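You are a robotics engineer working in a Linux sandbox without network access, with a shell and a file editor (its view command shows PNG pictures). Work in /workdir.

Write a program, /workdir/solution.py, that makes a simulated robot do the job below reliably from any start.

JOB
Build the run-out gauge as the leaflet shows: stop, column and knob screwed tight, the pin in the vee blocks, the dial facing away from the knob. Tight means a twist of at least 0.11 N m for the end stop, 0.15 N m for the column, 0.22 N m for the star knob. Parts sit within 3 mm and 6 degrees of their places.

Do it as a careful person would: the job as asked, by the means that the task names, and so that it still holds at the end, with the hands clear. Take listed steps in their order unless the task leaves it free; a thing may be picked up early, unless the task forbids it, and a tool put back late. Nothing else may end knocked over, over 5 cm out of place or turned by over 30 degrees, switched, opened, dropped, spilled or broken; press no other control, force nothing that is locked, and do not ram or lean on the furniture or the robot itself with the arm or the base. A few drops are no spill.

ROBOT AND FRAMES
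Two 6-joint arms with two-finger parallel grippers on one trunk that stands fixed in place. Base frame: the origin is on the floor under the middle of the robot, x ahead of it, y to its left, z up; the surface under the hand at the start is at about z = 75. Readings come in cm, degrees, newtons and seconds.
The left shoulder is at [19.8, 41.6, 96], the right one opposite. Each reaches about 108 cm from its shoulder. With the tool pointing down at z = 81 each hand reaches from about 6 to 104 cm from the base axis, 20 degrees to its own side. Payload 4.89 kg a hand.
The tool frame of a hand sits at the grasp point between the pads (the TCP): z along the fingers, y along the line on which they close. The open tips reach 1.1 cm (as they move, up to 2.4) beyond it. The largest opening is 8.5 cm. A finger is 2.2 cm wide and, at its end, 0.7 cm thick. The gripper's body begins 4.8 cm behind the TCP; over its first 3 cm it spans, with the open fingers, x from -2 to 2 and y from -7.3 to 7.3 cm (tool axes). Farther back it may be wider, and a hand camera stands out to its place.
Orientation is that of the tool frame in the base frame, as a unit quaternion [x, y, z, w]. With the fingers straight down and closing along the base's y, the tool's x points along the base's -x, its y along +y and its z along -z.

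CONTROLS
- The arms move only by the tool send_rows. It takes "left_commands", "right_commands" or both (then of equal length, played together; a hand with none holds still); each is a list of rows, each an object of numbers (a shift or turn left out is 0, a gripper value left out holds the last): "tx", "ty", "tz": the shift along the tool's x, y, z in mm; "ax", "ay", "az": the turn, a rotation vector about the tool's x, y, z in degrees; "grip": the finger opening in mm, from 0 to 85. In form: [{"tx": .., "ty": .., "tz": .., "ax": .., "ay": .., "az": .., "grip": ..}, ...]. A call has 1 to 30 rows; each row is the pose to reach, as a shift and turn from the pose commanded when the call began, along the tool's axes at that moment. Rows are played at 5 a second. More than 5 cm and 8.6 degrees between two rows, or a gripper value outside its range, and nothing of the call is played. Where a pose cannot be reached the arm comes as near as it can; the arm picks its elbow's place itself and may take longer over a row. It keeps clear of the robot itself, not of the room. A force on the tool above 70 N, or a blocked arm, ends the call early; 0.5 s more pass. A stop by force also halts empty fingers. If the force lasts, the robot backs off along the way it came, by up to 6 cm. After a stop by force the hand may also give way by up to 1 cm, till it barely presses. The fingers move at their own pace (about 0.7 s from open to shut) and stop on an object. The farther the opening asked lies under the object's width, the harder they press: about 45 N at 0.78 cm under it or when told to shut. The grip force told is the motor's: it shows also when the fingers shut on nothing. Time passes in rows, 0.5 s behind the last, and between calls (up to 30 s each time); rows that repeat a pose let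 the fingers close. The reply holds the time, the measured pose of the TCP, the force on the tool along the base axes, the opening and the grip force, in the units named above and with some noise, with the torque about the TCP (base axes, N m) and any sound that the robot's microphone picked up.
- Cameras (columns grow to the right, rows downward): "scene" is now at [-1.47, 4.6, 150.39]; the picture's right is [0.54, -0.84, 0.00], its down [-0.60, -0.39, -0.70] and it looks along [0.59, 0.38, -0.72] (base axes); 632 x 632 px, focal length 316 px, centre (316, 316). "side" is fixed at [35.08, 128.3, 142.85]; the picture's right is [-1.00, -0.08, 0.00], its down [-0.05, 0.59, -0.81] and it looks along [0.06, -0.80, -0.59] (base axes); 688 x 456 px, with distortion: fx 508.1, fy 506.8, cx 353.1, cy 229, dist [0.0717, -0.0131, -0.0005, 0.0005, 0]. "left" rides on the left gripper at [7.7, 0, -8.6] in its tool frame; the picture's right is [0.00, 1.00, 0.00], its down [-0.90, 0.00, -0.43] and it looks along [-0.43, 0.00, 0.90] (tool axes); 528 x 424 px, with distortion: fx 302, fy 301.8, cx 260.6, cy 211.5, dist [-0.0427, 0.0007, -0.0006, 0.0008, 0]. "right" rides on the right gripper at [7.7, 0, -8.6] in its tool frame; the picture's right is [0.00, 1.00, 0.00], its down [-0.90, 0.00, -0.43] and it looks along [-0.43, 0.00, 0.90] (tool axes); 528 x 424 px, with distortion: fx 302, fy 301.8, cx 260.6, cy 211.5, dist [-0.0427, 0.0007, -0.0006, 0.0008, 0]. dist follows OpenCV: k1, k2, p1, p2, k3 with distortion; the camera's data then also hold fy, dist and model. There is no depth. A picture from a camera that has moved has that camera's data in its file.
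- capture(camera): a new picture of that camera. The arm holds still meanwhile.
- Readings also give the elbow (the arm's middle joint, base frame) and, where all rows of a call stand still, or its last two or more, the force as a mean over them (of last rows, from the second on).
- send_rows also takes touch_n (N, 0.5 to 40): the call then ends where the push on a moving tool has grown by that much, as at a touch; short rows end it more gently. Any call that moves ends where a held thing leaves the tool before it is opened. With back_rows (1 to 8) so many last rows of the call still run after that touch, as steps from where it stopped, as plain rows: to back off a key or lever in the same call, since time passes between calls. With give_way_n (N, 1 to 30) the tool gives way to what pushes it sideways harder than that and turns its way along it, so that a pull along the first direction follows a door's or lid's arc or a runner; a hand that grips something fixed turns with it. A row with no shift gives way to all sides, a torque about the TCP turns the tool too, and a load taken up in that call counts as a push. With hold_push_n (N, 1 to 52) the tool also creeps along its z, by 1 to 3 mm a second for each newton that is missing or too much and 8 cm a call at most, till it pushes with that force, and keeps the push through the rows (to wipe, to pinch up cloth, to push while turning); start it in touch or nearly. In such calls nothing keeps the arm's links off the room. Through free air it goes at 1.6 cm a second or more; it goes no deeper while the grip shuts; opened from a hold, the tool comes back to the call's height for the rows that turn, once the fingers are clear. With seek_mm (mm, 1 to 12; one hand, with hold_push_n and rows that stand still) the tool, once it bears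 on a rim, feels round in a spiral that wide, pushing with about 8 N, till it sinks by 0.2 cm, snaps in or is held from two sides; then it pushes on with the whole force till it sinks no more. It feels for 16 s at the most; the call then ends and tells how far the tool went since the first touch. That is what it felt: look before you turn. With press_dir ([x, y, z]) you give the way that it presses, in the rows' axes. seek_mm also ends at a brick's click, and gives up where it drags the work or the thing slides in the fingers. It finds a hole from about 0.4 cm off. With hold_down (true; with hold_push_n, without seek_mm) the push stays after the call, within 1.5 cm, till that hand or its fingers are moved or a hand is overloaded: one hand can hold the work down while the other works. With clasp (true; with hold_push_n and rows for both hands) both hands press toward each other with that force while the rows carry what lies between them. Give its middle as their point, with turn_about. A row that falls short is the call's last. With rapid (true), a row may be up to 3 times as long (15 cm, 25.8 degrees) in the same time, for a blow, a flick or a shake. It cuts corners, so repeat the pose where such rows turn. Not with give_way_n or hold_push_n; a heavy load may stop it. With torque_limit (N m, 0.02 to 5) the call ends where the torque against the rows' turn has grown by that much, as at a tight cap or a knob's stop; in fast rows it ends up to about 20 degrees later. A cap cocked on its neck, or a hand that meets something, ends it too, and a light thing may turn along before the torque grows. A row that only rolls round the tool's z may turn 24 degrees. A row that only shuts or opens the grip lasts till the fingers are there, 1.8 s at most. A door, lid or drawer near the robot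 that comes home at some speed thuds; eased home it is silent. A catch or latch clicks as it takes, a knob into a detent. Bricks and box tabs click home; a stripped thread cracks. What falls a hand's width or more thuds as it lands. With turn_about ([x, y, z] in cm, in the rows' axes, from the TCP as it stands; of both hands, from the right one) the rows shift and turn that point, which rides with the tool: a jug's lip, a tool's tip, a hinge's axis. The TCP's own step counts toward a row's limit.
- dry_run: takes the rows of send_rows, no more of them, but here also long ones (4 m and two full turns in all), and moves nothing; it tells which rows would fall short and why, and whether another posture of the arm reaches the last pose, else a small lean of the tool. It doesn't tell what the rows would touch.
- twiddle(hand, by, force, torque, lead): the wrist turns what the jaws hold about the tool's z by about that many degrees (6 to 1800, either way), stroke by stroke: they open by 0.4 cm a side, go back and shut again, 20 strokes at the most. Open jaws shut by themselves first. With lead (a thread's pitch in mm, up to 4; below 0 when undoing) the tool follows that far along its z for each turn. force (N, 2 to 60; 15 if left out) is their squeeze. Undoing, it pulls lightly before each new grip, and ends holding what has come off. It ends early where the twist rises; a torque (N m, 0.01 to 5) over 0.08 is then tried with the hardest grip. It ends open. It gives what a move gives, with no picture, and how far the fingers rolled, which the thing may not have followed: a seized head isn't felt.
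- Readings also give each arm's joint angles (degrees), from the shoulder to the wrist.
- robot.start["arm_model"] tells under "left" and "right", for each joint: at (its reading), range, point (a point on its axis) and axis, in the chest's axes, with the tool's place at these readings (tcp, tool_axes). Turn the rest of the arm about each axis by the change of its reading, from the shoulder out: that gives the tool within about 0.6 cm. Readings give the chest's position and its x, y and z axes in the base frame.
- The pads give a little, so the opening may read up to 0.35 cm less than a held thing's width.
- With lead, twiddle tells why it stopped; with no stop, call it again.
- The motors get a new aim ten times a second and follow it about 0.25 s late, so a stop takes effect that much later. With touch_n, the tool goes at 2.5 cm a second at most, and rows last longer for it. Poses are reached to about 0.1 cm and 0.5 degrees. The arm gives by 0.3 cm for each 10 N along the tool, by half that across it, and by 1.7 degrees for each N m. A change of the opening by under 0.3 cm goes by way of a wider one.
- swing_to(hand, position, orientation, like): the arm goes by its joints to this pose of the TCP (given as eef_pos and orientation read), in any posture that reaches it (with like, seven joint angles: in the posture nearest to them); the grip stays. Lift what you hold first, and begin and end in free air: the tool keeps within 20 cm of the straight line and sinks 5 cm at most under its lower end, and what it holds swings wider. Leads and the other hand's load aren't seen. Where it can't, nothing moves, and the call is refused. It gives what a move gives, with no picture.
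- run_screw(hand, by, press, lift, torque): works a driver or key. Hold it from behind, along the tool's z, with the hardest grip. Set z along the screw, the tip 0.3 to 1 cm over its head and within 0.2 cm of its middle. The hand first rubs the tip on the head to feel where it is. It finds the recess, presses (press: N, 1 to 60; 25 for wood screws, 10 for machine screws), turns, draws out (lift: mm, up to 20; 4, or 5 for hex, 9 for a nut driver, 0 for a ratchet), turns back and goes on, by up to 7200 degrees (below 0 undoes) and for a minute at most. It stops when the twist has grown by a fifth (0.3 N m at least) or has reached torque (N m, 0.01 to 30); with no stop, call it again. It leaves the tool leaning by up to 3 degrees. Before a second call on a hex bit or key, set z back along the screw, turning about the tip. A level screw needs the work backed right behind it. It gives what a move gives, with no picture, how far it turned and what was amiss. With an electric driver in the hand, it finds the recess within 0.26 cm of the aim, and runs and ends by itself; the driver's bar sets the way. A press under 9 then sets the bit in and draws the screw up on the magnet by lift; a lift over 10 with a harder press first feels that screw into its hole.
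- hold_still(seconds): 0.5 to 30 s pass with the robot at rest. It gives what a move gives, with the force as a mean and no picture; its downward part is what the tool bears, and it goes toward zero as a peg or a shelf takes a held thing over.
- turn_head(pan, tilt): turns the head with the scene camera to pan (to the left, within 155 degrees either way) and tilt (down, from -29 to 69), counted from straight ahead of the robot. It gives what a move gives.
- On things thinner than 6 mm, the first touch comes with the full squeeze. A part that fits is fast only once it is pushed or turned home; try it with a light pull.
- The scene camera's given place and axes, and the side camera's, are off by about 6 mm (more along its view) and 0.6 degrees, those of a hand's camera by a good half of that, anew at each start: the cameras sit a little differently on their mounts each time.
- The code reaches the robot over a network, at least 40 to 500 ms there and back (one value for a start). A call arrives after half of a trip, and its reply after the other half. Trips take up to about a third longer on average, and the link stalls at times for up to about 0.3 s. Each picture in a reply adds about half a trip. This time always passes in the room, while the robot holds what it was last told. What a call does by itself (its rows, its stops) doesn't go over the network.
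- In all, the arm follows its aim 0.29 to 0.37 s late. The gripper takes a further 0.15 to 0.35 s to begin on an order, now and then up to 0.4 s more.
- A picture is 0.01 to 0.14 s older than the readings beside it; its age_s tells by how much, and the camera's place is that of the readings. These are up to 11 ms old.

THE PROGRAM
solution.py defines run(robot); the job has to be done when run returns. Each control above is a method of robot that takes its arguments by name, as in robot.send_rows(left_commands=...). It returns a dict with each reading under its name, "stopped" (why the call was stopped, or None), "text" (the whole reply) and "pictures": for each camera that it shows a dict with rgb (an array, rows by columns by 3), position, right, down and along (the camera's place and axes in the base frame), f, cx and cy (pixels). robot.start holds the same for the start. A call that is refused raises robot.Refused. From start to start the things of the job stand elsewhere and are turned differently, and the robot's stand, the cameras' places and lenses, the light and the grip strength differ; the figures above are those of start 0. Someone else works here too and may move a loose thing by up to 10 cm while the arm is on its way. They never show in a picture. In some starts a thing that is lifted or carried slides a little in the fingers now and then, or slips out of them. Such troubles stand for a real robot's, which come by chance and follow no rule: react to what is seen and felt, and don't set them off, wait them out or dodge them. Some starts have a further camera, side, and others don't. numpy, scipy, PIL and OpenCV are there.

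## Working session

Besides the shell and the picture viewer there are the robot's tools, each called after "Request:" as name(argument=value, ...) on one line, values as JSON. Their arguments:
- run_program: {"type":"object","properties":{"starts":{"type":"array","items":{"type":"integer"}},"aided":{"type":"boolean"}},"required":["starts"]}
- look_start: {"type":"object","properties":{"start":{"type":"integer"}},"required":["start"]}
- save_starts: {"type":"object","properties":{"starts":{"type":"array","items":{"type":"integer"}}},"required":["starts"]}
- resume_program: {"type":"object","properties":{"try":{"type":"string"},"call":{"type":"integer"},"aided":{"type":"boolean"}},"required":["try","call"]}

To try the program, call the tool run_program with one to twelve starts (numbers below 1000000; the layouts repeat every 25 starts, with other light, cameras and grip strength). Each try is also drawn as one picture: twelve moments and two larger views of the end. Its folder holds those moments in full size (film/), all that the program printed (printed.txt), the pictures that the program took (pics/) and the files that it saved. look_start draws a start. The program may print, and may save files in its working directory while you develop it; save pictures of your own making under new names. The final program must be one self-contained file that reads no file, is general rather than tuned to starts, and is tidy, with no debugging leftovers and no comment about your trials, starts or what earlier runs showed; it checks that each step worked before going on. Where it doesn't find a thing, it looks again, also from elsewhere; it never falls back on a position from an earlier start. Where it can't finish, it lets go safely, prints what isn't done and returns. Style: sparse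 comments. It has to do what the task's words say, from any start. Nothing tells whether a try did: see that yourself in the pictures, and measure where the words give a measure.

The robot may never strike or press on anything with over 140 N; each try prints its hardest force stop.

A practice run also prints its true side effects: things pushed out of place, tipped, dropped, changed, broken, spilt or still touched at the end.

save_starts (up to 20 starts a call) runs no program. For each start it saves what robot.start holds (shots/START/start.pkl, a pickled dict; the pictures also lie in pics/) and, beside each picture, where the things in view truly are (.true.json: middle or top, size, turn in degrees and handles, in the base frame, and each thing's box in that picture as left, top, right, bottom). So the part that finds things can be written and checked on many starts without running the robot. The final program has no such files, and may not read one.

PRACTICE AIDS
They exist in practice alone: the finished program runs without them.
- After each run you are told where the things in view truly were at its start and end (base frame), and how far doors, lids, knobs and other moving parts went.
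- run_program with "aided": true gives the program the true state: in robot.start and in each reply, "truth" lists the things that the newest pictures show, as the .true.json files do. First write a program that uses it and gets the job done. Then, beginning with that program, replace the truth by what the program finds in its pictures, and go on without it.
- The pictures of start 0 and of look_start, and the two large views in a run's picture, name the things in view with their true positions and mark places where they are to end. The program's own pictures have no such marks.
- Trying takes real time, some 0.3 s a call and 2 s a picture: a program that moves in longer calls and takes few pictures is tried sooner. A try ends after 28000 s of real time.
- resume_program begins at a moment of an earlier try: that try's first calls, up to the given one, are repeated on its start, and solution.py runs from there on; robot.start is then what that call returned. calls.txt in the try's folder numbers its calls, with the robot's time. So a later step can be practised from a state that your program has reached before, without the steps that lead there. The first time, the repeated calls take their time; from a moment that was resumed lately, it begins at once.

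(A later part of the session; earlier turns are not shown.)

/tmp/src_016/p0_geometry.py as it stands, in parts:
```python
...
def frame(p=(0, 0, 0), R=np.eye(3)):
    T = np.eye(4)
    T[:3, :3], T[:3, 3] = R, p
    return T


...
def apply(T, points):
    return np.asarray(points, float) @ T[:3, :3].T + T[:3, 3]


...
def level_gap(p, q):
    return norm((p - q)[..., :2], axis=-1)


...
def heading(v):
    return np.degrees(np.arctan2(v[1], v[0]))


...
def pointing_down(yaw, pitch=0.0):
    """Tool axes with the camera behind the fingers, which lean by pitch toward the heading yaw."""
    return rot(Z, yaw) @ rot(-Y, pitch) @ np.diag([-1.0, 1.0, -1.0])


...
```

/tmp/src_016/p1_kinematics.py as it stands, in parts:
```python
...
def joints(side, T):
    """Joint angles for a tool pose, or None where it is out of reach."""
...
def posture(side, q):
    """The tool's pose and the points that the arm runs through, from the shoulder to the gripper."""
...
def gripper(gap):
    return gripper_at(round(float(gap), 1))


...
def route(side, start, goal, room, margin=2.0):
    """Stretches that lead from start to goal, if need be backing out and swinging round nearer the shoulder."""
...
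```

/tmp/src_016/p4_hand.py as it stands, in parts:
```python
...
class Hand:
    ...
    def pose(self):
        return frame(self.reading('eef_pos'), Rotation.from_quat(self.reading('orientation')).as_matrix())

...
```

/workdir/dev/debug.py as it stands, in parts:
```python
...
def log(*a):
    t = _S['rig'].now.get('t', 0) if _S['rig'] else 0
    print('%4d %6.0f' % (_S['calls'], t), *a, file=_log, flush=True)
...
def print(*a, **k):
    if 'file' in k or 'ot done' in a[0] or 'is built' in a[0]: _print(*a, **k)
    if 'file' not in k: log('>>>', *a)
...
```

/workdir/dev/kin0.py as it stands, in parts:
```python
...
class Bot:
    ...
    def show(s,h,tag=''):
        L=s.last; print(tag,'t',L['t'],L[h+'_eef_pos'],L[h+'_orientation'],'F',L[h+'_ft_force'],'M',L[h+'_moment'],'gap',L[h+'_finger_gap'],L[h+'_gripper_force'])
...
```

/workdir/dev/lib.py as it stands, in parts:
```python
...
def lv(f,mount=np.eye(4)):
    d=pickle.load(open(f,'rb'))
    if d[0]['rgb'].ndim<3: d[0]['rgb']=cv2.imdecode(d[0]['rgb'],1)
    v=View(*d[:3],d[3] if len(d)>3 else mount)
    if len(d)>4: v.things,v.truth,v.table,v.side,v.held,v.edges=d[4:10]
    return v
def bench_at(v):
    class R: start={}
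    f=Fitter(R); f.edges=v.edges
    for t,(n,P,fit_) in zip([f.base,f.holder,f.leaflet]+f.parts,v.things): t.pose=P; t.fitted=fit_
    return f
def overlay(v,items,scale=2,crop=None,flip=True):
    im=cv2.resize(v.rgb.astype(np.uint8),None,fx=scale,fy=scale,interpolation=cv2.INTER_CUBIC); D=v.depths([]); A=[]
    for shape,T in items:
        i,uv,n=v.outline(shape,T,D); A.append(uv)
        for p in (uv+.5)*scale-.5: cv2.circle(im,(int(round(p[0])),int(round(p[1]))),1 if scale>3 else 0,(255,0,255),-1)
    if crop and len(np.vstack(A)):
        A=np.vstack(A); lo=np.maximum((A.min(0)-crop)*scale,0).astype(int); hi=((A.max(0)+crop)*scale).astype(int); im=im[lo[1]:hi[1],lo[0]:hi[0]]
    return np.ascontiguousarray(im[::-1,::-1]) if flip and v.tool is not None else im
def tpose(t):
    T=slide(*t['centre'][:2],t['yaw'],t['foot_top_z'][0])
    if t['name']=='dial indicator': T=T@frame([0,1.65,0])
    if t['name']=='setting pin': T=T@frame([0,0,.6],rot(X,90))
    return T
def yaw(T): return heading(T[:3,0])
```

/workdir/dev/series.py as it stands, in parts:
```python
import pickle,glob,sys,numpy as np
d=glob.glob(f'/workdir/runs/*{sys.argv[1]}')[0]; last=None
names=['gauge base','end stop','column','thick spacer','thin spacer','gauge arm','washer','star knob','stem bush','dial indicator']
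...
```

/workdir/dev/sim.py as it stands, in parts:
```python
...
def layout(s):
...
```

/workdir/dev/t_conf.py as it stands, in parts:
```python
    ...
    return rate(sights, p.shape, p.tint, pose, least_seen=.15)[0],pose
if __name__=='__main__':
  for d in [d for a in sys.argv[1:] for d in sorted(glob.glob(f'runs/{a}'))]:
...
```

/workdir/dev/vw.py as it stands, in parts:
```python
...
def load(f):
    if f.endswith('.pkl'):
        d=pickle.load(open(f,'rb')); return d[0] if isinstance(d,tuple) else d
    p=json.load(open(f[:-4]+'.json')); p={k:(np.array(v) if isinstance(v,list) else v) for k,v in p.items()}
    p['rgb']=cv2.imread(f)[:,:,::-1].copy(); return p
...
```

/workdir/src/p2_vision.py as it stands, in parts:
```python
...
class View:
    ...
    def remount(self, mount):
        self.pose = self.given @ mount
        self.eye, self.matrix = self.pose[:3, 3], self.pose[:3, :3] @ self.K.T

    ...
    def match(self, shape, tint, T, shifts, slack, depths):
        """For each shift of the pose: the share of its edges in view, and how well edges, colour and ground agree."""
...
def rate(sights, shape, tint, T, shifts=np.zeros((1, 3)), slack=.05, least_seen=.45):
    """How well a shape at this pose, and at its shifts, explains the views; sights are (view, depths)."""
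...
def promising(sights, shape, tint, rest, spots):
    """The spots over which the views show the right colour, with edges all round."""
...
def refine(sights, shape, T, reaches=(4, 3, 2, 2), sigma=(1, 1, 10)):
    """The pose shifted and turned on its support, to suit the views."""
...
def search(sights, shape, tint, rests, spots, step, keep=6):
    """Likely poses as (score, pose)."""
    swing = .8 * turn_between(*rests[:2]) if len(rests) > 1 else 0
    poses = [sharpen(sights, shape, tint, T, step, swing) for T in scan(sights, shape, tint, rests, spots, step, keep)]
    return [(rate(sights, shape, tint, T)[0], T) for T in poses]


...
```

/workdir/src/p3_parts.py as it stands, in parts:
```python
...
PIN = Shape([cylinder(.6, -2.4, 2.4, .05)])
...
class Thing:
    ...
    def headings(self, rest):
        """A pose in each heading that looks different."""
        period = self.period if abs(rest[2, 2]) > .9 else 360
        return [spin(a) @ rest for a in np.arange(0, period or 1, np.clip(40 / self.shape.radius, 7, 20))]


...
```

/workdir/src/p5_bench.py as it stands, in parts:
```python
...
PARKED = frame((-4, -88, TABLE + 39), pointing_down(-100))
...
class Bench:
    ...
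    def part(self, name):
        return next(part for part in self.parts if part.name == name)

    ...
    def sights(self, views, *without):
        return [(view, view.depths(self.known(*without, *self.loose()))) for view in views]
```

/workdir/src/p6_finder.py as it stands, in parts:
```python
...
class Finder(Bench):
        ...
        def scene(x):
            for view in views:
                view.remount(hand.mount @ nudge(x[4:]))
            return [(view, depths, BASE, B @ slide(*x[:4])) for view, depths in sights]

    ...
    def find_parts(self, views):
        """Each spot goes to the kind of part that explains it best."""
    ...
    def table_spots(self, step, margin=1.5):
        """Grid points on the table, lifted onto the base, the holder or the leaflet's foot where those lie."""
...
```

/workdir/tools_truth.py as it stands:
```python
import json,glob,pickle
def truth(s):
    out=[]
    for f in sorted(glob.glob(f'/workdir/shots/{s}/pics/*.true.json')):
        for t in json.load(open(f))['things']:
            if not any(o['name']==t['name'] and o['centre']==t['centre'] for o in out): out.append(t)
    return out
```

View /workdir/pics/show.png

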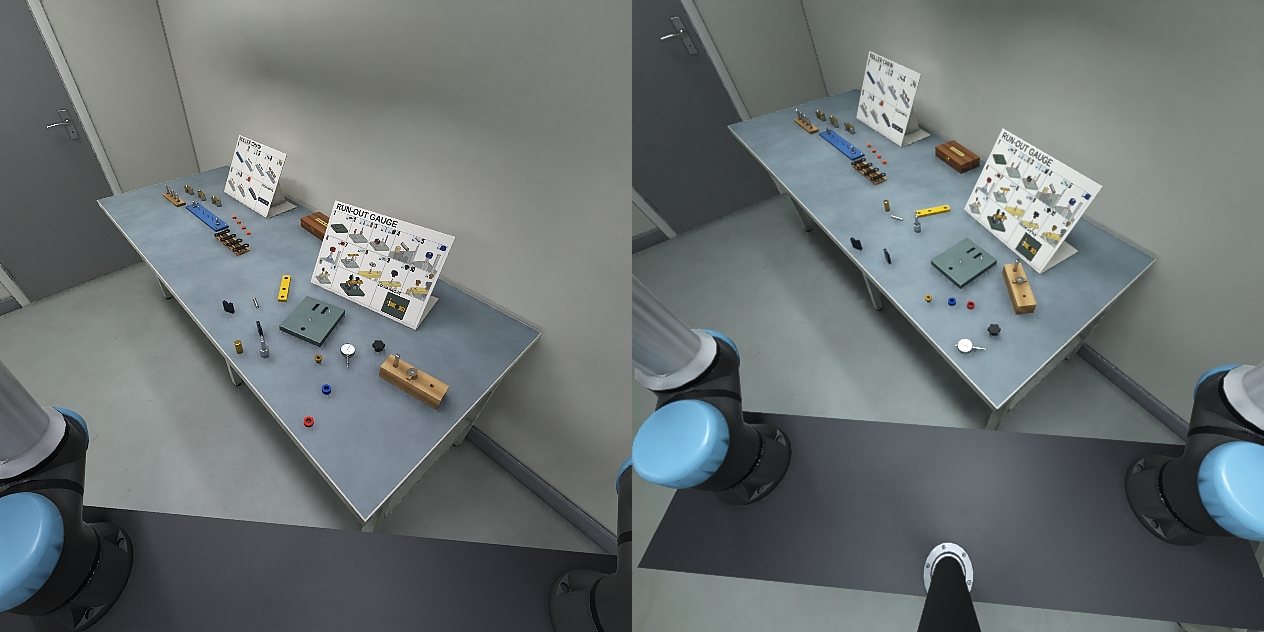

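```bash
cd /workdir && cat > /tmp/a.py <<'EOF'
exec(open('/workdir/dev/sim.py').read())
for s,pts in ((2,[(467,441,0),(600,545,0),(541,331,75),(364,520,75),(230,167,75),(239,136,101),(286,153,101),(267,217,75),(225,190,75),(325,238,75),(300,226,75)]),(9,[(448,356,0),(548,438,0),(524,259,75),(364,409,75),(238,52,101),(289,73,101),(268,146,75),(224,116,75),(332,172,75),(304,155,75)])):
    f=layout(s); I=inv(f.leaflet.pose); j=json.load(open(sorted(glob.glob(f'runs/017_start{s}/pics/*_scene.json'))[-1]))
    for u,v,z in pts:
        d=np.array(j['along'])+np.array(j['right'])*(u-j['cx'])/j['f']+np.array(j['down'])*(v-j['cy'])/j['f']; p=np.array(j['position']); p=p+d*(z-p[2])/d[2]
        print(s,u,v,p.round(),apply(I,p).round())
    # first parking path
    T=frame((56,0,114),pointing_down(0))
    w=route('right',T,PARKED,lambda T:4)
    print('max y of hand',max(apply(I@P,gripper(8.5).corners)[:,1].max() for st in w for P in st), 'links',max(apply(I,posture('right',joints('right',P))[1])[:,1].max() for st in w for P in st))
EOF
python3 /tmp/a.py; python3 - <<'EOF'
import pickle,glob
for d in sorted(glob.glob('/workdir/shots/*/start.pkl'),key=lambda s:int(s.split('/')[-2])):
    s=pickle.load(open(d,'rb')); print(d.split('/')[-2],s['left_eef_pos'],s['right_eef_pos'],s['head pan, tilt'])
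EOF
```

```text
2 467 441 [ 76. -65.   0.] [ 55.  15. -75.]
2 600 545 [  38. -106.    0.] [109.   4. -75.]
2 541 331 [ 77. -65.  75.] [54. 16.  0.]
2 364 520 [20. -7. 75.] [ 36. -64.   0.]
2 230 167 [210.  73.  75.] [-133.   55.    0.]
2 239 136 [181.  56. 101.] [-103.   40.   26.]
2 286 153 [157.  28. 101.] [-67.  34.  26.]
2 267 217 [146.  37.  75.] [-69.  20.   0.]
2 225 190 [175.  66.  75.] [-109.   29.    0.]
2 325 238 [129.   8.  75.] [-34.  21.   0.]
2 300 226 [138.  20.  75.] [-50.  22.   0.]
max y of hand 5.956956635492958 links -0.3639630082838181
9 448 356 [ 78. -67.   0.] [ 41.  29. -75.]
9 548 438 [  38. -107.    0.] [ 97.  35. -75.]
9 524 259 [ 78. -65.  75.] [40. 28.  0.]
9 364 409 [ 22. -10.  75.] [ 48. -51.   0.]
9 238 52 [182.  53. 101.] [-116.    2.   26.]
9 289 73 [157.  25. 101.] [-79.   8.  26.]
9 268 146 [147.  36.  75.] [-78.  -7.   0.]
9 224 116 [177.  65.  75.] [-120.  -11.    0.]
9 332 172 [126.   3.  75.] [-41.   5.   0.]
9 304 155 [140.  17.  75.] [-61.   3.   0.]
max y of hand 25.02308348665523 links 18.79684410840312
0 [20.77, 91.54, 105.19] [56.06, 0.18, 106.38] [32.8, 45.7]
1 [43.15, 50.45, 104.28] [47.13, 5.4, 101.31] [30.5, 53.8]
2 [55.01, 36.86, 104.59] [54.73, -12.06, 103.84] [4.8, 43.9]
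3 [60.27, 23.25, 106.94] [56.07, -22.74, 108.63] [-5.6, 53.3]
4 [20.59, 92.7, 104.55] [56.03, 0.48, 108.57] [34.8, 46.7]
5 [64.07, 31.71, 100.34] [54.42, -13.43, 109.8] [0.4, 54.8]
6 [56.95, 22.42, 104.75] [64.78, -34.38, 101.47] [-4.9, 49.8]
7 [39.19, 44.71, 107.27] [38.49, 4.99, 109.17] [40.9, 53.6]
8 [31.39, 78.63, 101.44] [47.39, 1.99, 110.51] [32.5, 50.7]
9 [50.83, 36.77, 110.03] [60.0, -16.54, 102.53] [4.4, 56.1]
10 [39.56, 47.59, 107.24] [47.44, 0.36, 110.32] [27.2, 51.4]
11 [55.55, 7.48, 104.21] [60.71, -49.11, 101.08] [-3.0, 51.9]
12 [34.91, 90.1, 100.01] [55.88, 3.82, 106.65] [30.4, 58.0]
13 [61.68, 19.76, 104.41] [67.78, -36.75, 100.14] [-3.4, 50.1]
14 [61.17, 32.88, 107.38] [56.99, -29.93, 101.84] [0.9, 45.0]
15 [20.68, 92.23, 108.2] [56.06, 0.83, 100.3] [44.5, 58.5]
16 [37.58, 47.65, 100.57] [46.61, 8.71, 104.01] [34.1, 55.2]
17 [60.84, 28.53, 103.39] [62.53, -25.79, 110.35] [2.3, 47.4]
18 [61.49, 15.34, 99.44] [65.11, -33.35, 106.6] [-18.9, 43.5]
19 [52.63, 19.22, 106.15] [65.69, -44.62, 102.8] [-7.5, 51.1]
20 [54.54, 12.91, 110.3] [59.22, -38.06, 108.99] [-10.0, 57.0]
21 [50.87, 23.52, 108.97] [50.88, -23.49, 107.72] [2.8, 50.0]
22 [37.34, 52.81, 109.19] [56.07, 0.53, 109.59] [26.9, 52.4]
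23 [31.07, 78.29, 108.73] [46.74, 7.85, 101.82] [36.7, 56.1]
24 [47.24, 4.37, 110.4] [52.8, -38.87, 99.99] [-12.3, 47.6]
```

```bash
cd /workdir && cat > /tmp/a.py <<'EOF'
exec(open('/workdir/dev/lib.py').read())
for d in sorted(glob.glob('runs/01[4-7]_start*')):
    fs=sorted(glob.glob(d+'/v0*.pkl'))
    if len(fs)<20: continue
    x=pickle.load(open(fs[19],'rb'))
    if len(x)<10: continue
    e=x[9]; L=x[4][2][1]
    s=[(round(heading(n)),round(o,1)) for n,o in e]
    c=np.linalg.solve([n[:2] for n,o in e],[o for n,o in e]) if len(e)==2 else None
    print(d[5:],s,c,'leaf yaw %.0f'%yaw(L),'leaflet from front %.0f'%(e[0][1]-e[0][0]@L[:3,3]), 'from end %.0f'%(e[-1][1]-e[-1][0]@L[:3,3]))
EOF
python3 /tmp/a.py; ls runs | tr '\n' ' '; python3 -c "
import cv2,numpy as np,glob
ims=[cv2.resize(cv2.imread(glob.glob(f'shots/{s}/pics/*scene.png')[0]),(316,316),interpolation=cv2.INTER_AREA) for s in range(25)]
for s,i in enumerate(ims): cv2.putText(i,str(s),(5,20),0,.7,(0,255,255),2)
cv2.imwrite('pics/show.png',np.vstack([np.hstack(ims[i:i+5]) for i in range(0,25,5)]))
"
```

```text
014_start0 [(-180, np.float64(-23.1)), (-90, np.float64(0.4))] [23.06 -0.37] leaf yaw -92 leaflet from front 48 from end 43
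014_start1 [(-180, np.float64(-23.0)), (-90, np.float64(5.3))] [22.98 -5.23] leaf yaw -91 leaflet from front 50 from end 33
014_start2 [(136, np.float64(-19.0)), (-134, np.float64(-8.3))] [19.41 -7.33] leaf yaw -122 leaflet from front 55 from end 49
014_start3 [(135, np.float64(-33.1)), (-135, np.float64(0.7))] [ 22.93 -23.92] leaf yaw -132 leaflet from front 54 from end 54
014_start4 [(-180, np.float64(-18.9)), (-90, np.float64(-4.4))] [18.87  4.43] leaf yaw -89 leaflet from front 56 from end 40
014_start5 [(-100, np.float64(29.1))] None leaf yaw -107 leaflet from front 52 from end 52
014_start6 [(135, np.float64(-27.9)), (-135, np.float64(0.9))] [ 18.92 -20.47] leaf yaw -131 leaflet from front 51 from end 56
014_start7 [(-179, np.float64(-19.0)), (-90, np.float64(-4.1))] [18.96  4.06] leaf yaw -86 leaflet from front 55 from end 51
015_start0 [(-180, np.float64(-23.1)), (-90, np.float64(0.5))] [23.05 -0.4 ] leaf yaw -92 leaflet from front 48 from end 42
015_start11 [(135, np.float64(-33.2)), (-135, np.float64(0.9))] [ 22.89 -24.02] leaf yaw -141 leaflet from front 56 from end 44
015_start13 [(135, np.float64(-33.1)), (-135, np.float64(0.9))] [ 22.64 -24.13] leaf yaw -132 leaflet from front 54 from end 41
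015_start17 [(135, np.float64(-28.5)), (-135, np.float64(-3.8))] [ 22.91 -17.31] leaf yaw -128 leaflet from front 52 from end 41
015_start18 [(135, np.float64(-38.3)), (-135, np.float64(5.4))] [ 23.24 -30.95] leaf yaw -132 leaflet from front 54 from end 44
015_start2 [(136, np.float64(-18.8)), (-134, np.float64(-8.2))] [19.17 -7.2 ] leaf yaw -122 leaflet from front 56 from end 49
015_start21 [(135, np.float64(-33.7)), (-135, np.float64(-8.6))] [ 30.03 -17.51] leaf yaw -138 leaflet from front 54 from end 48
015_start3 [(135, np.float64(-32.9))] None leaf yaw -135 leaflet from front 42 from end 42
015_start8 [(180, np.float64(-28.2)), (-90, np.float64(5.7))] [28.19 -5.7 ] leaf yaw -88 leaflet from front 48 from end 43
015_start9 [(135, np.float64(-23.8)), (-135, np.float64(-8.8))] [ 23.07 -10.59] leaf yaw -141 leaflet from front 54 from end 42
016_start0 [(-180, np.float64(-23.1)), (-90, np.float64(0.5))] [23.09 -0.43] leaf yaw -92 leaflet from front 48 from end 43
016_start1 [(-180, np.float64(-22.9)), (-90, np.float64(5.3))] [22.96 -5.23] leaf yaw -91 leaflet from front 50 from end 33
016_start7 [(180, np.float64(-17.8)), (-90, np.float64(-4.2))] [17.8   4.15] leaf yaw -86 leaflet from front 55 from end 51
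017_start0 [(-180, np.float64(-23.1)), (-90, np.float64(0.5))] [23.1  -0.43] leaf yaw -92 leaflet from front 48 from end 43
017_start17 [(135, np.float64(-28.4)), (-135, np.float64(-3.8))] [ 22.92 -17.28] leaf yaw -128 leaflet from front 52 from end 41
017_start2 [(136, np.float64(-19.0)), (-134, np.float64(-8.2))] [19.38 -7.39] leaf yaw -122 leaflet from front 55 from end 49
017_start21 [(135, np.float64(-32.7)), (-135, np.float64(-9.4))] [ 29.61 -16.75] leaf yaw -138 leaflet from front 53 from end 49
017_start24 [(135, np.float64(-38.4)), (-136, np.float64(0.4))] [ 26.46 -27.83] leaf yaw -131 leaflet from front 55 from end 48
017_start3 [(135, np.float64(-33.0)), (-135, np.float64(0.8))] [ 22.8  -23.86] leaf yaw -132 leaflet from front 54 from end 54
017_start8 [(180, np.float64(-28.2)), (-90, np.float64(5.6))] [28.18 -5.65] leaf yaw -88 leaflet from front 49 from end 43
017_start9 [(135, np.float64(-23.6)), (-135, np.float64(-8.7))] [ 22.79 -10.54] leaf yaw -141 leaflet from front 55 from end 42
003_start5 004_start1 005_start5 006_start5 007_start5 008_start5 009_start5 010_start0 010_start1 010_start2 010_start4 011_start0 011_start18 011_start24 011_start3 011_start7 011_start8 012_start0 012_start1 012_start2 012_start4 012_start5 012_start7 013_start0 013_start1 013_start2 013_start4 013_start5 013_start7 014_start0 014_start1 014_start2 014_start3 014_start4 014_start5 014_start6 014_start7 015_start0 015_start11 015_start13 015_start17 015_start18 015_start2 015_start21 015_start24 015_start3 015_start5 015_start8 015_start9 016_start0 016_start1 016_start7 017_start0 017_start17 017_start2 017_start21 017_start24 017_start3 017_start8 017_start9 
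```

View /workdir/pics/show.png

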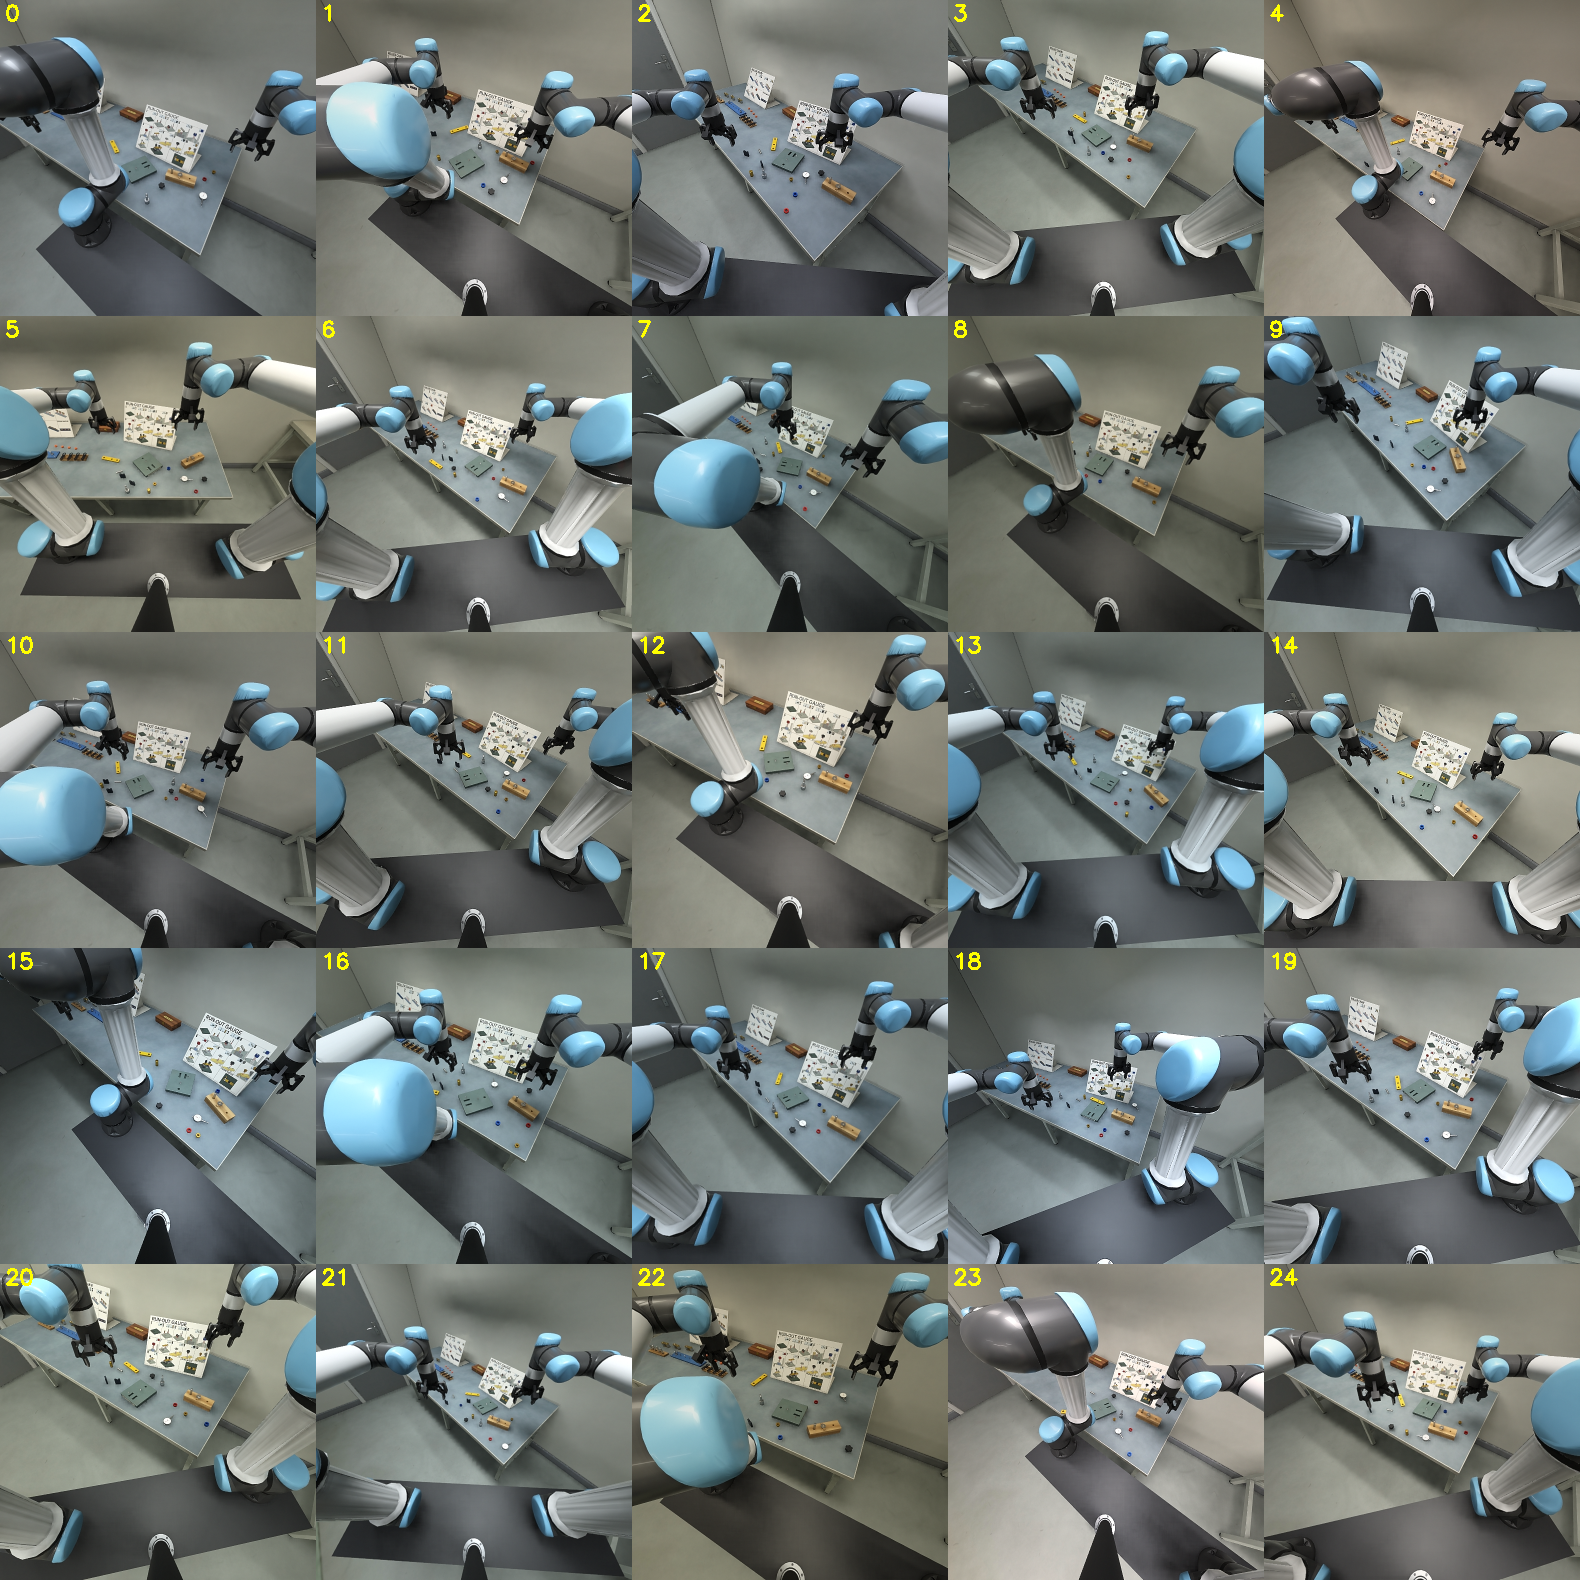

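```bash
cd /workdir && cat > /tmp/a.py <<'EOF'
exec(open('/workdir/dev/lib.py').read())
import re
for d in sorted(glob.glob('runs/01[5-7]_start*')):
    txt=open(d+'/log.txt').read().split('\n'); last=None; out=[]
    for k,l in enumerate(txt):
        m=re.search(r'  view (\d+) (\w+) .* t([\d.]+)',l)
        if m: last=m
        m=re.search(r'base \((\S+) (\S+) (\S+) y(\S+) t.*-> \((\S+) (\S+) (\S+) y(\S+) t',l)
        if m:
            a=np.array(m.groups(),float); x=pickle.load(open(d+'/v%03d.pkl'%int(last[1]),'rb'))
            t=[t for t in x[5] or [] if t['name']=='gauge base']
            kind='CAL' if 'CAL' in txt[k+1] else 'chk' if 'base score' in txt[k+1] else 'rev'
            if t: out.append('%s%s t%s %s>%s y%.1f>%.1f'%(kind,last[2][0],round(180-float(last[3])),(a[:2]-t[0]['centre'][:2]).round(2) if kind!='CAL' else '',(a[4:6]-t[0]['centre'][:2]).round(2),a[3]-t[0]['yaw'],a[7]-t[0]['yaw'])+' T%s'%t[0]['centre'][:2])
    print(d[5:],*out,sep='\n    ')
EOF
python3 /tmp/a.py | grep -v "^    rev" | head -90
```

```text
015_start0
    CALl t1 >[-0.02 -0.05] y0.0>-0.2 T[46.0, 48.6]
015_start11
    CALr t1 >[0.05 0.06] y0.0>0.0 T[67.8, -4.3]
015_start13
    CALr t1 >[ 0.   -0.01] y-0.1>0.1 T[69.1, -4.0]
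015_start17
    CALr t1 >[ 0.03 -0.04] y-0.5>-0.5 T[75.4, 1.2]
    CALl t0 >[ 0.11 -0.08] y-0.5>-0.5 T[75.4, 1.2]
    chkl t13 [ 0.12 -0.07]>[ 0.13 -0.08] y-0.4>-0.6 T[75.4, 1.2]
    chkl t0 [ 0.13 -0.08]>[ 0.03 -0.15] y-0.6>-1.2 T[75.4, 1.2]
015_start18
    CALr t0 >[-0.05  0.01] y-0.1>-0.1 T[70.7, -17.0]
015_start2
    CALl t1 >[0.06 0.11] y-0.3>-0.4 T[75.0, 9.2]
015_start21
    CALl t1 >[ 0.03 -0.07] y-0.4>-0.2 T[81.7, -5.9]
    CALr t0 >[-0.03 -0.04] y-0.2>-0.2 T[81.7, -5.9]
    chkl t0 [-0.03 -0.04]>[ 0.04 -0.07] y-0.2>-0.3 T[81.7, -5.9]
    chkl t15 [ 0.04 -0.07]>[-0.04 -0.03] y-0.3>-0.2 T[81.7, -5.9]
015_start24
015_start3
    CALr t1 >[-0.01  0.  ] y0.2>-0.1 T[77.5, -2.0]
015_start5
015_start8
    CALl t0 >[0.09 0.06] y-0.1>0.1 T[53.5, 45.6]
015_start9
    CALl t0 >[0.06 0.01] y-0.3>-0.2 T[71.3, 0.6]
016_start0
    CALl t1 >[-0.01 -0.05] y0.1>-0.2 T[46.0, 48.6]
016_start1
    CALl t0 >[ 0.04 -0.03] y0.1>0.1 T[39.7, 34.5]
016_start7
    CALl t0 >[-0.03  0.01] y0.7>0.3 T[42.8, 44.7]
017_start0
    CALl t1 >[-0.02 -0.05] y0.3>-0.2 T[46.0, 48.6]
017_start17
    CALr t1 >[ 0.03 -0.04] y-0.4>-0.5 T[75.4, 1.2]
    CALl t1 >[ 0.1  -0.08] y-0.5>-0.4 T[75.4, 1.2]
    chkl t0 [ 0.02 -0.05]>[ 0.1 -0.1] y-0.5>-0.5 T[75.4, 1.2]
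017_start2
    CALl t1 >[0.06 0.1 ] y-0.3>-0.4 T[75.0, 9.2]
    CALr t0 >[0.   0.07] y-0.5>0.1 T[75.0, 9.2]
    chkr t45 [0.   0.07]>[ 0.1  -0.22] y0.1>0.2 T[75.0, 9.2]
017_start21
    CALl t0 >[ 0.03 -0.07] y-0.5>-0.2 T[81.7, -5.9]
    CALr t0 >[-0.02 -0.04] y-0.2>-0.3 T[81.7, -5.9]
    chkl t15 [-0.02 -0.04]>[-0.06 -0.12] y-0.3>-0.2 T[81.7, -5.9]
    chkl t15 [-0.06 -0.12]>[-0.05  0.06] y-0.2>-0.2 T[81.7, -5.9]
    chkr t0 [-0.05  0.06]>[-0.06 -0.05] y-0.2>-0.4 T[81.7, -5.9]
017_start24
    CALr t1 >[ 0.04 -0.02] y2.2>0.3 T[75.3, -22.1]
    CALl t10 >[0.   0.03] y0.3>0.2 T[75.3, -22.1]
017_start3
    CALr t1 >[-0.01  0.02] y-0.1>-0.1 T[77.5, -2.0]
    CALl t0 >[-0.04  0.04] y-0.1>0.0 T[77.5, -2.0]
    chkl t30 [-0.04  0.04]>[0.02 0.01] y0.0>0.1 T[77.5, -2.0]
    chkl t0 [0.02 0.01]>[-0.02  0.07] y0.1>0.1 T[77.5, -2.0]
    chkl t15 [-0.02  0.07]>[-0.04  0.01] y0.1>0.0 T[77.5, -2.0]
017_start8
    CALl t0 >[0.08 0.06] y-0.2>0.0 T[53.5, 45.6]
017_start9
    CALl t0 >[0.06 0.  ] y-2.0>-0.3 T[71.3, 0.6]
```

```bash
cd /workdir && cat > dev/t_parts.py <<'EOF'
exec(open('/workdir/dev/lib.py').read())
import re
def survey_of(d):
    d='/workdir/runs/'+d; s=int(d.split('start')[1])
    txt=open(d+'/log.txt').read(); n=len(re.findall(r'  view \d+',txt[:txt.index('FOUND')]))
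    m=re.findall(r'  view (\d+)',txt[:txt.index('CAL')]); ncal=int(m[-1]); k=int(re.search(r'CAL \w+ (\d+)',txt)[1])
    vs=[lv(d+'/v%03d.pkl'%k) for k in list(range(1,7))+list(range(ncal-(k-7),ncal+1))]
    last=lv(d+'/v%03d.pkl'%(n+1)); f=bench_at(last)
    side=re.search(r'CAL (\w+)',txt)[1]; k=next(int(a) for a in re.findall(r'  view (\d+) '+side,txt) if int(a)>ncal)
    mount=pickle.load(open(d+'/v%03d.pkl'%k,'rb'))[3]
    TL=truth(s%25)
    for v in vs:
        v.remount(mount)
        for t in v.truth or []:
            if not any(o['name']==t['name'] and norm(np.subtract(o['centre'],t['centre']))<1 for o in TL): TL.append(t)
    for p in f.parts:
        if p.home is None: p.pose=None
    return f,vs,TL
if __name__=='__main__':
  for d in sys.argv[1:]:
    f,vs,TL=survey_of(d)
    t=time.process_time(); f.find_parts(vs); out=[]; S=f.sights(vs)
    for p in f.parts:
        if p.pose is None: out.append(p.name+':None'); continue
        c=[t for t in TL if t['name'].endswith(p.name)]
        if not c: continue
        tt=min(c,key=lambda t:norm(tpose(t)[:2,3]-p.pose[:2,3])); e=norm(tpose(tt)[:2,3]-p.pose[:2,3])
        if e>.25: out.append('%s %.1f'%(p.name,e))
    print(d[-11:],'%.0fs'%(time.process_time()-t),out,' '.join('%s %.2f'%(p.name.split()[-1][:4],rate(S,p.shape,p.tint,p.pose)[0]) for p in f.parts if p.pose is not None and p.home is None),flush=True)
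EOF
cat > /tmp/b.py <<'EOF'
__name__='x'
exec(open('/workdir/dev/t_parts.py').read())
f,vs,TL=survey_of('017_start24'); S=f.sights(vs); p=f.part('setting pin')
T=tpose([t for t in TL if t['name']=='setting pin'][0])
print([ (k,np.round(v.match(PIN,'steel',T,np.zeros((1,3)),.05,D),2).ravel()) for k,(v,D) in enumerate(S)])
print(rate(S,PIN,'steel',T), rate(S,PIN,'steel',refine(S,PIN,T)))
spots=f.table_spots(.5); spots=spots[spots[:,2]<76]
near=promising(S,PIN,'steel',p.rests[0],spots); print(len(near),level_gap(near,T[:3,3]).min())
for sc,P in search(S,PIN,'steel',p.headings(p.rests[0]),near,.5): print(round(sc,2),P[:3,3])
ims=[overlay(v,[(PIN,T)],4,25) for v,D in S if v.match(PIN,'steel',T,np.zeros((1,3)),.05,D)[0][0]>.3]
cv2.imwrite('pics/show.png',np.hstack([cv2.resize(i,(300,300)) for i in ims])[...,::-1])
EOF
python3 /tmp/b.py
```

```text
[(0, array([1.  , 0.26])), (1, array([1.  , 0.27])), (2, array([0., 0.])), (3, array([0., 0.])), (4, array([0., 0.])), (5, array([0., 0.])), (6, array([0., 0.])), (7, array([0., 0.])), (8, array([0., 0.])), (9, array([0., 0.])), (10, array([0., 0.])), (11, array([0., 0.])), (12, array([1.  , 0.36])), (13, array([0.23, 0.05])), (14, array([0., 0.])), (15, array([1.  , 0.21]))]
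[0.27] [0.27]
4421 0.24444393453369334
0.24 [80.5   4.23 75.6 ]
0.27 [80.31  4.41 75.6 ]
0.24 [103.8  -12.45  75.6 ]
0.28 [ 89.1  -51.35  75.9 ]
0.24 [ 89.38 -51.58  75.9 ]
0.24 [103.8  -12.45  75.6 ]
```

View /workdir/pics/show.png

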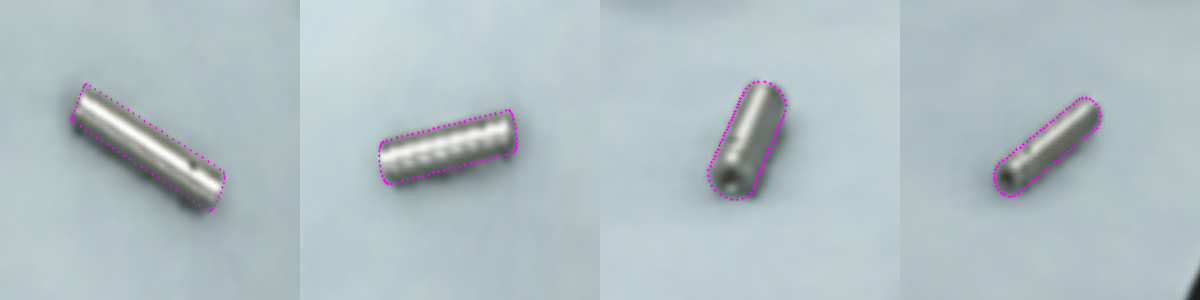

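```bash
cd /workdir && python3 dev/t_parts.py 017_start0 017_start2 017_start3 017_start8 017_start9 017_start17 017_start21 017_start24 016_start1 016_start7; grep -h "nearby setting pin" runs/01[5-7]*/log.txt | cut -c1-200 | awk '{print $9,$10,$(NF-2),$(NF-1),$NF}' | tr '\n' ';'
```

```text
017_start0 46s [] stop 0.60 colu 0.41 bloc 0.42 bloc 0.38 pin 0.33 spac 0.70 spac 0.42 arm 0.54 knob 0.36 bush 0.32 indi 0.29
017_start2 58s [] stop 0.41 colu 0.40 bloc 0.41 bloc 0.39 pin 0.31 spac 0.72 spac 0.71 arm 0.56 knob 0.35 bush 0.57 indi 0.36
017_start3 63s [] stop 0.63 colu 0.32 bloc 0.44 bloc 0.37 pin 0.32 spac 0.65 spac 0.60 arm 0.53 knob 0.36 bush 0.52 indi 0.30
017_start8 50s ['dial indicator:None'] stop 0.74 colu 0.36 bloc 0.43 bloc 0.38 pin 0.35 spac 0.72 spac 0.75 arm 0.58 knob 0.41 bush 0.63
017_start9 58s ['guide rod 0.3', 'washer 0.3'] stop 0.72 colu 0.32 bloc 0.38 bloc 0.37 pin 0.28 spac 0.65 spac 0.68 arm 0.56 knob 0.37 bush 0.54 indi 0.25
017_start17 63s [] stop 0.66 colu 0.47 bloc 0.44 bloc 0.34 pin 0.30 spac 0.65 spac 0.64 arm 0.53 knob 0.36 bush 0.58 indi 0.31
017_start21 68s ['guide rod 0.6', 'washer 0.6'] stop 0.52 colu 0.44 bloc 0.43 bloc 0.39 pin 0.32 spac 0.66 spac 0.78 arm 0.63 knob 0.40 bush 0.42 indi 0.35
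017_start24 65s ['setting pin 56.4'] stop 0.58 colu 0.44 bloc 0.35 bloc 0.35 pin 0.28 spac 0.70 spac 0.69 arm 0.60 knob 0.33 bush 0.54 indi 0.26
016_start1 64s ['guide rod 4.8', 'setting pin 0.3', 'washer:None'] stop 0.72 colu 0.34 bloc 0.38 bloc 0.37 pin 0.29 spac 0.69 spac 0.47 arm 0.57 knob 0.38 bush 0.47 indi 0.35
Still running in the background as job /tmp/bash_jobs.1000/a513d9060b88 (pid 30164).
```

```bash
cd /workdir && sleep 45; cat /tmp/bash_jobs.1000/a513d9060b88/stdout | tail -2; grep -n "dial" runs/017_start8/log.txt | cut -c1-230 | head -40
```

```text
016_start7 72s ['guide rod 4.8', 'washer:None'] stop 0.66 colu 0.35 bloc 0.40 bloc 0.40 pin 0.35 spac 0.61 spac 0.82 arm 0.59 knob 0.42 bush 0.39 indi 0.27
0.53 0.53 -0.05 0. ];0.50 0.50 -0.04 0. ];0.52 0.52 0.08 0. ];0.47 0.47 -0.05 0. ];0.59 0.59 -0.14 0. ];0.61 0.61 0.03 0. ];0.50 0.50 -0.05 0. ];0.24 0.24 -56.73 0.3 ];0.24 0.24 d[ 12.25 -56;0.23 0.23 -51.02 0.3 ];0.38 0.38 d[ 14.21 -50.;0.38 0.38 -50.78 0.3 ];0.38 0.38 d[ 14.22 -50.;0.47 0.47 -0.08 0. ];0.50 0.50 0.05 0. ];0.54 0.54 0.01 0. ];33:  67    128   sweep dial indicator [1] ['0.18 (61.33 61.04 75.00 y86.0 t0.0)', '0.14 (61.15 60.02 75.00 y-94.2 t0.0)', '0.13 (56.76 59.18 75.00 y86.7 t0.0)']
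36:  73    169   sweep dial indicator [21, 22] ['0.10 (62.56 60.87 75.00 y64.2 t0.0)']
37:  73    169   inspect dial indicator [61.33 61.04 75.8 ] False None
38:  73    169   sweep dial indicator [1] ['0.13 (56.76 59.18 75.00 y86.7 t0.0)', '0.11 (66.42 60.62 75.00 y74.3 t0.0)']
39:  73    169   sweep dial indicator [2] ['0.18 (61.68 22.25 75.00 y-116.0 t0.0)']
42:  79    198   sweep dial indicator [23, 24] ['0.09 (58.20 25.04 75.00 y-139.2 t0.0)']
43:  79    198   inspect dial indicator [61.68 22.25 75.8 ] False None
44:  79    198   sweep dial indicator [2] ['0.10 (58.59 25.12 75.00 y1.1 t0.0)']
45:  79    198   sweep dial indicator [3] []
46:  79    198   sweep dial indicator [4] ['0.12 (58.07 25.14 75.00 y-116.9 t0.0)', '0.12 (58.05 25.15 75.00 y166.7 t0.0)']
47:  79    198   sweep dial indicator [5] ['0.15 (57.74 24.96 75.00 y103.1 t0.0)', '0.15 (58.09 25.33 75.00 y5.9 t0.0)']
48:  79    198   sweep dial indicator [6] ['0.07 (57.77 59.65 75.00 y130.7 t0.0)']
50:  82    230   sweep dial indicator [25] ['0.13 (58.00 25.43 75.00 y49.2 t0.0)']
52:  85    238   sweep dial indicator [26] []
54:  88    245   sweep dial indicator [27] ['0.14 (57.25 25.69 75.00 y56.4 t0.0)']
56:  91    253   sweep dial indicator [28] ['0.23 (58.15 25.47 75.00 y18.7 t0.0)', '0.20 (58.16 25.36 75.00 y134.3 t0.0)', '0.20 (58.05 25.13 75.00 y-48.0 t0.0)']
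59:  97    265   sweep dial indicator [29, 30] ['0.11 (58.11 25.27 75.00 y-0.2 t0.0)']
60:  97    265   inspect dial indicator [58.15 25.47 75.8 ] False None
61:  97    265   sweep dial indicator [28] []
63: 100    276   sweep dial indicator [31] []
65: 103    282   sweep dial indicator [32] ['0.08 (57.93 58.49 75.00 y122.4 t0.0)']
67: 106    291   sweep dial indicator [33] []
69: 109    299   sweep dial indicator [34] []
71: 112    305   sweep dial indicator [35] []
73: 115    312   sweep dial indicator [36] ['0.16 (59.85 46.31 77.50 y161.0 t0.0)', '0.15 (60.70 41.10 77.50 y-126.4 t0.0)', '0.09 (56.27 59.05 75.00 y99.8 t0.0)']
76: 121    324   sweep dial indicator [37, 38] []
77: 121    324   over_seat dial indicator 0.06 (58.09 46.59 87.43 y19.4 t90.0)
78: 121    324   inspect dial indicator [59.85 46.31 78.3 ] False None
79: 121    324   sweep dial indicator [36] ['0.15 (60.70 41.10 77.50 y-126.4 t0.0)', '0.09 (56.27 59.05 75.00 y99.8 t0.0)']
82: 127    342   sweep dial indicator [39, 40] []
83: 127    342   inspect dial indicator [60.7 41.1 78.3] False None
84: 127    342   sweep dial indicator [36] ['0.09 (56.27 59.05 75.00 y99.8 t0.0)']
86: 130    353   sweep dial indicator [41] []
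88: 133    367   sweep dial indicator [42] ['0.14 (72.32 38.47 75.30 y7.2 t0.0)', '0.11 (72.37 39.55 75.30 y167.2 t0.0)', '0.07 (72.07 48.19 75.30 y16.2 t0.0)']
90: 136    384   sweep dial indicator [43] []
92: 141    408   sweep dial indicator [44] ['0.38 (73.74 18.67 75.30 y144.1 t0.0)', '0.37 (73.76 18.68 75.30 y-48.4 t0.0)', '0.25 (74.49 16.75 75.30 y-72.4 t0.0)']
95: 150    445   sweep dial indicator [45, 46] ['0.39 (73.55 19.01 75.30 y-56.1 t0.0)', '0.33 (73.54 19.00 75.30 y152.0 t0.0)', '0.23 (73.54 19.00 75.30 y109.0 t0.0)']
96: 150    445   inspect dial indicator [73.74 18.67 76.1 ] True (73.55 19.01 75.30 y-56.1 t0.0)
112: 150    445 FOUND dial indicator (73.55 19.01 75.30 y-56.1 t0.0)
358: 452   1414 ==== PART dial indicator (73.55 19.01 75.30 y-56.1 t0.0) seat (57.69 45.89 87.43 y92.9 t90.0) cpu 295
```

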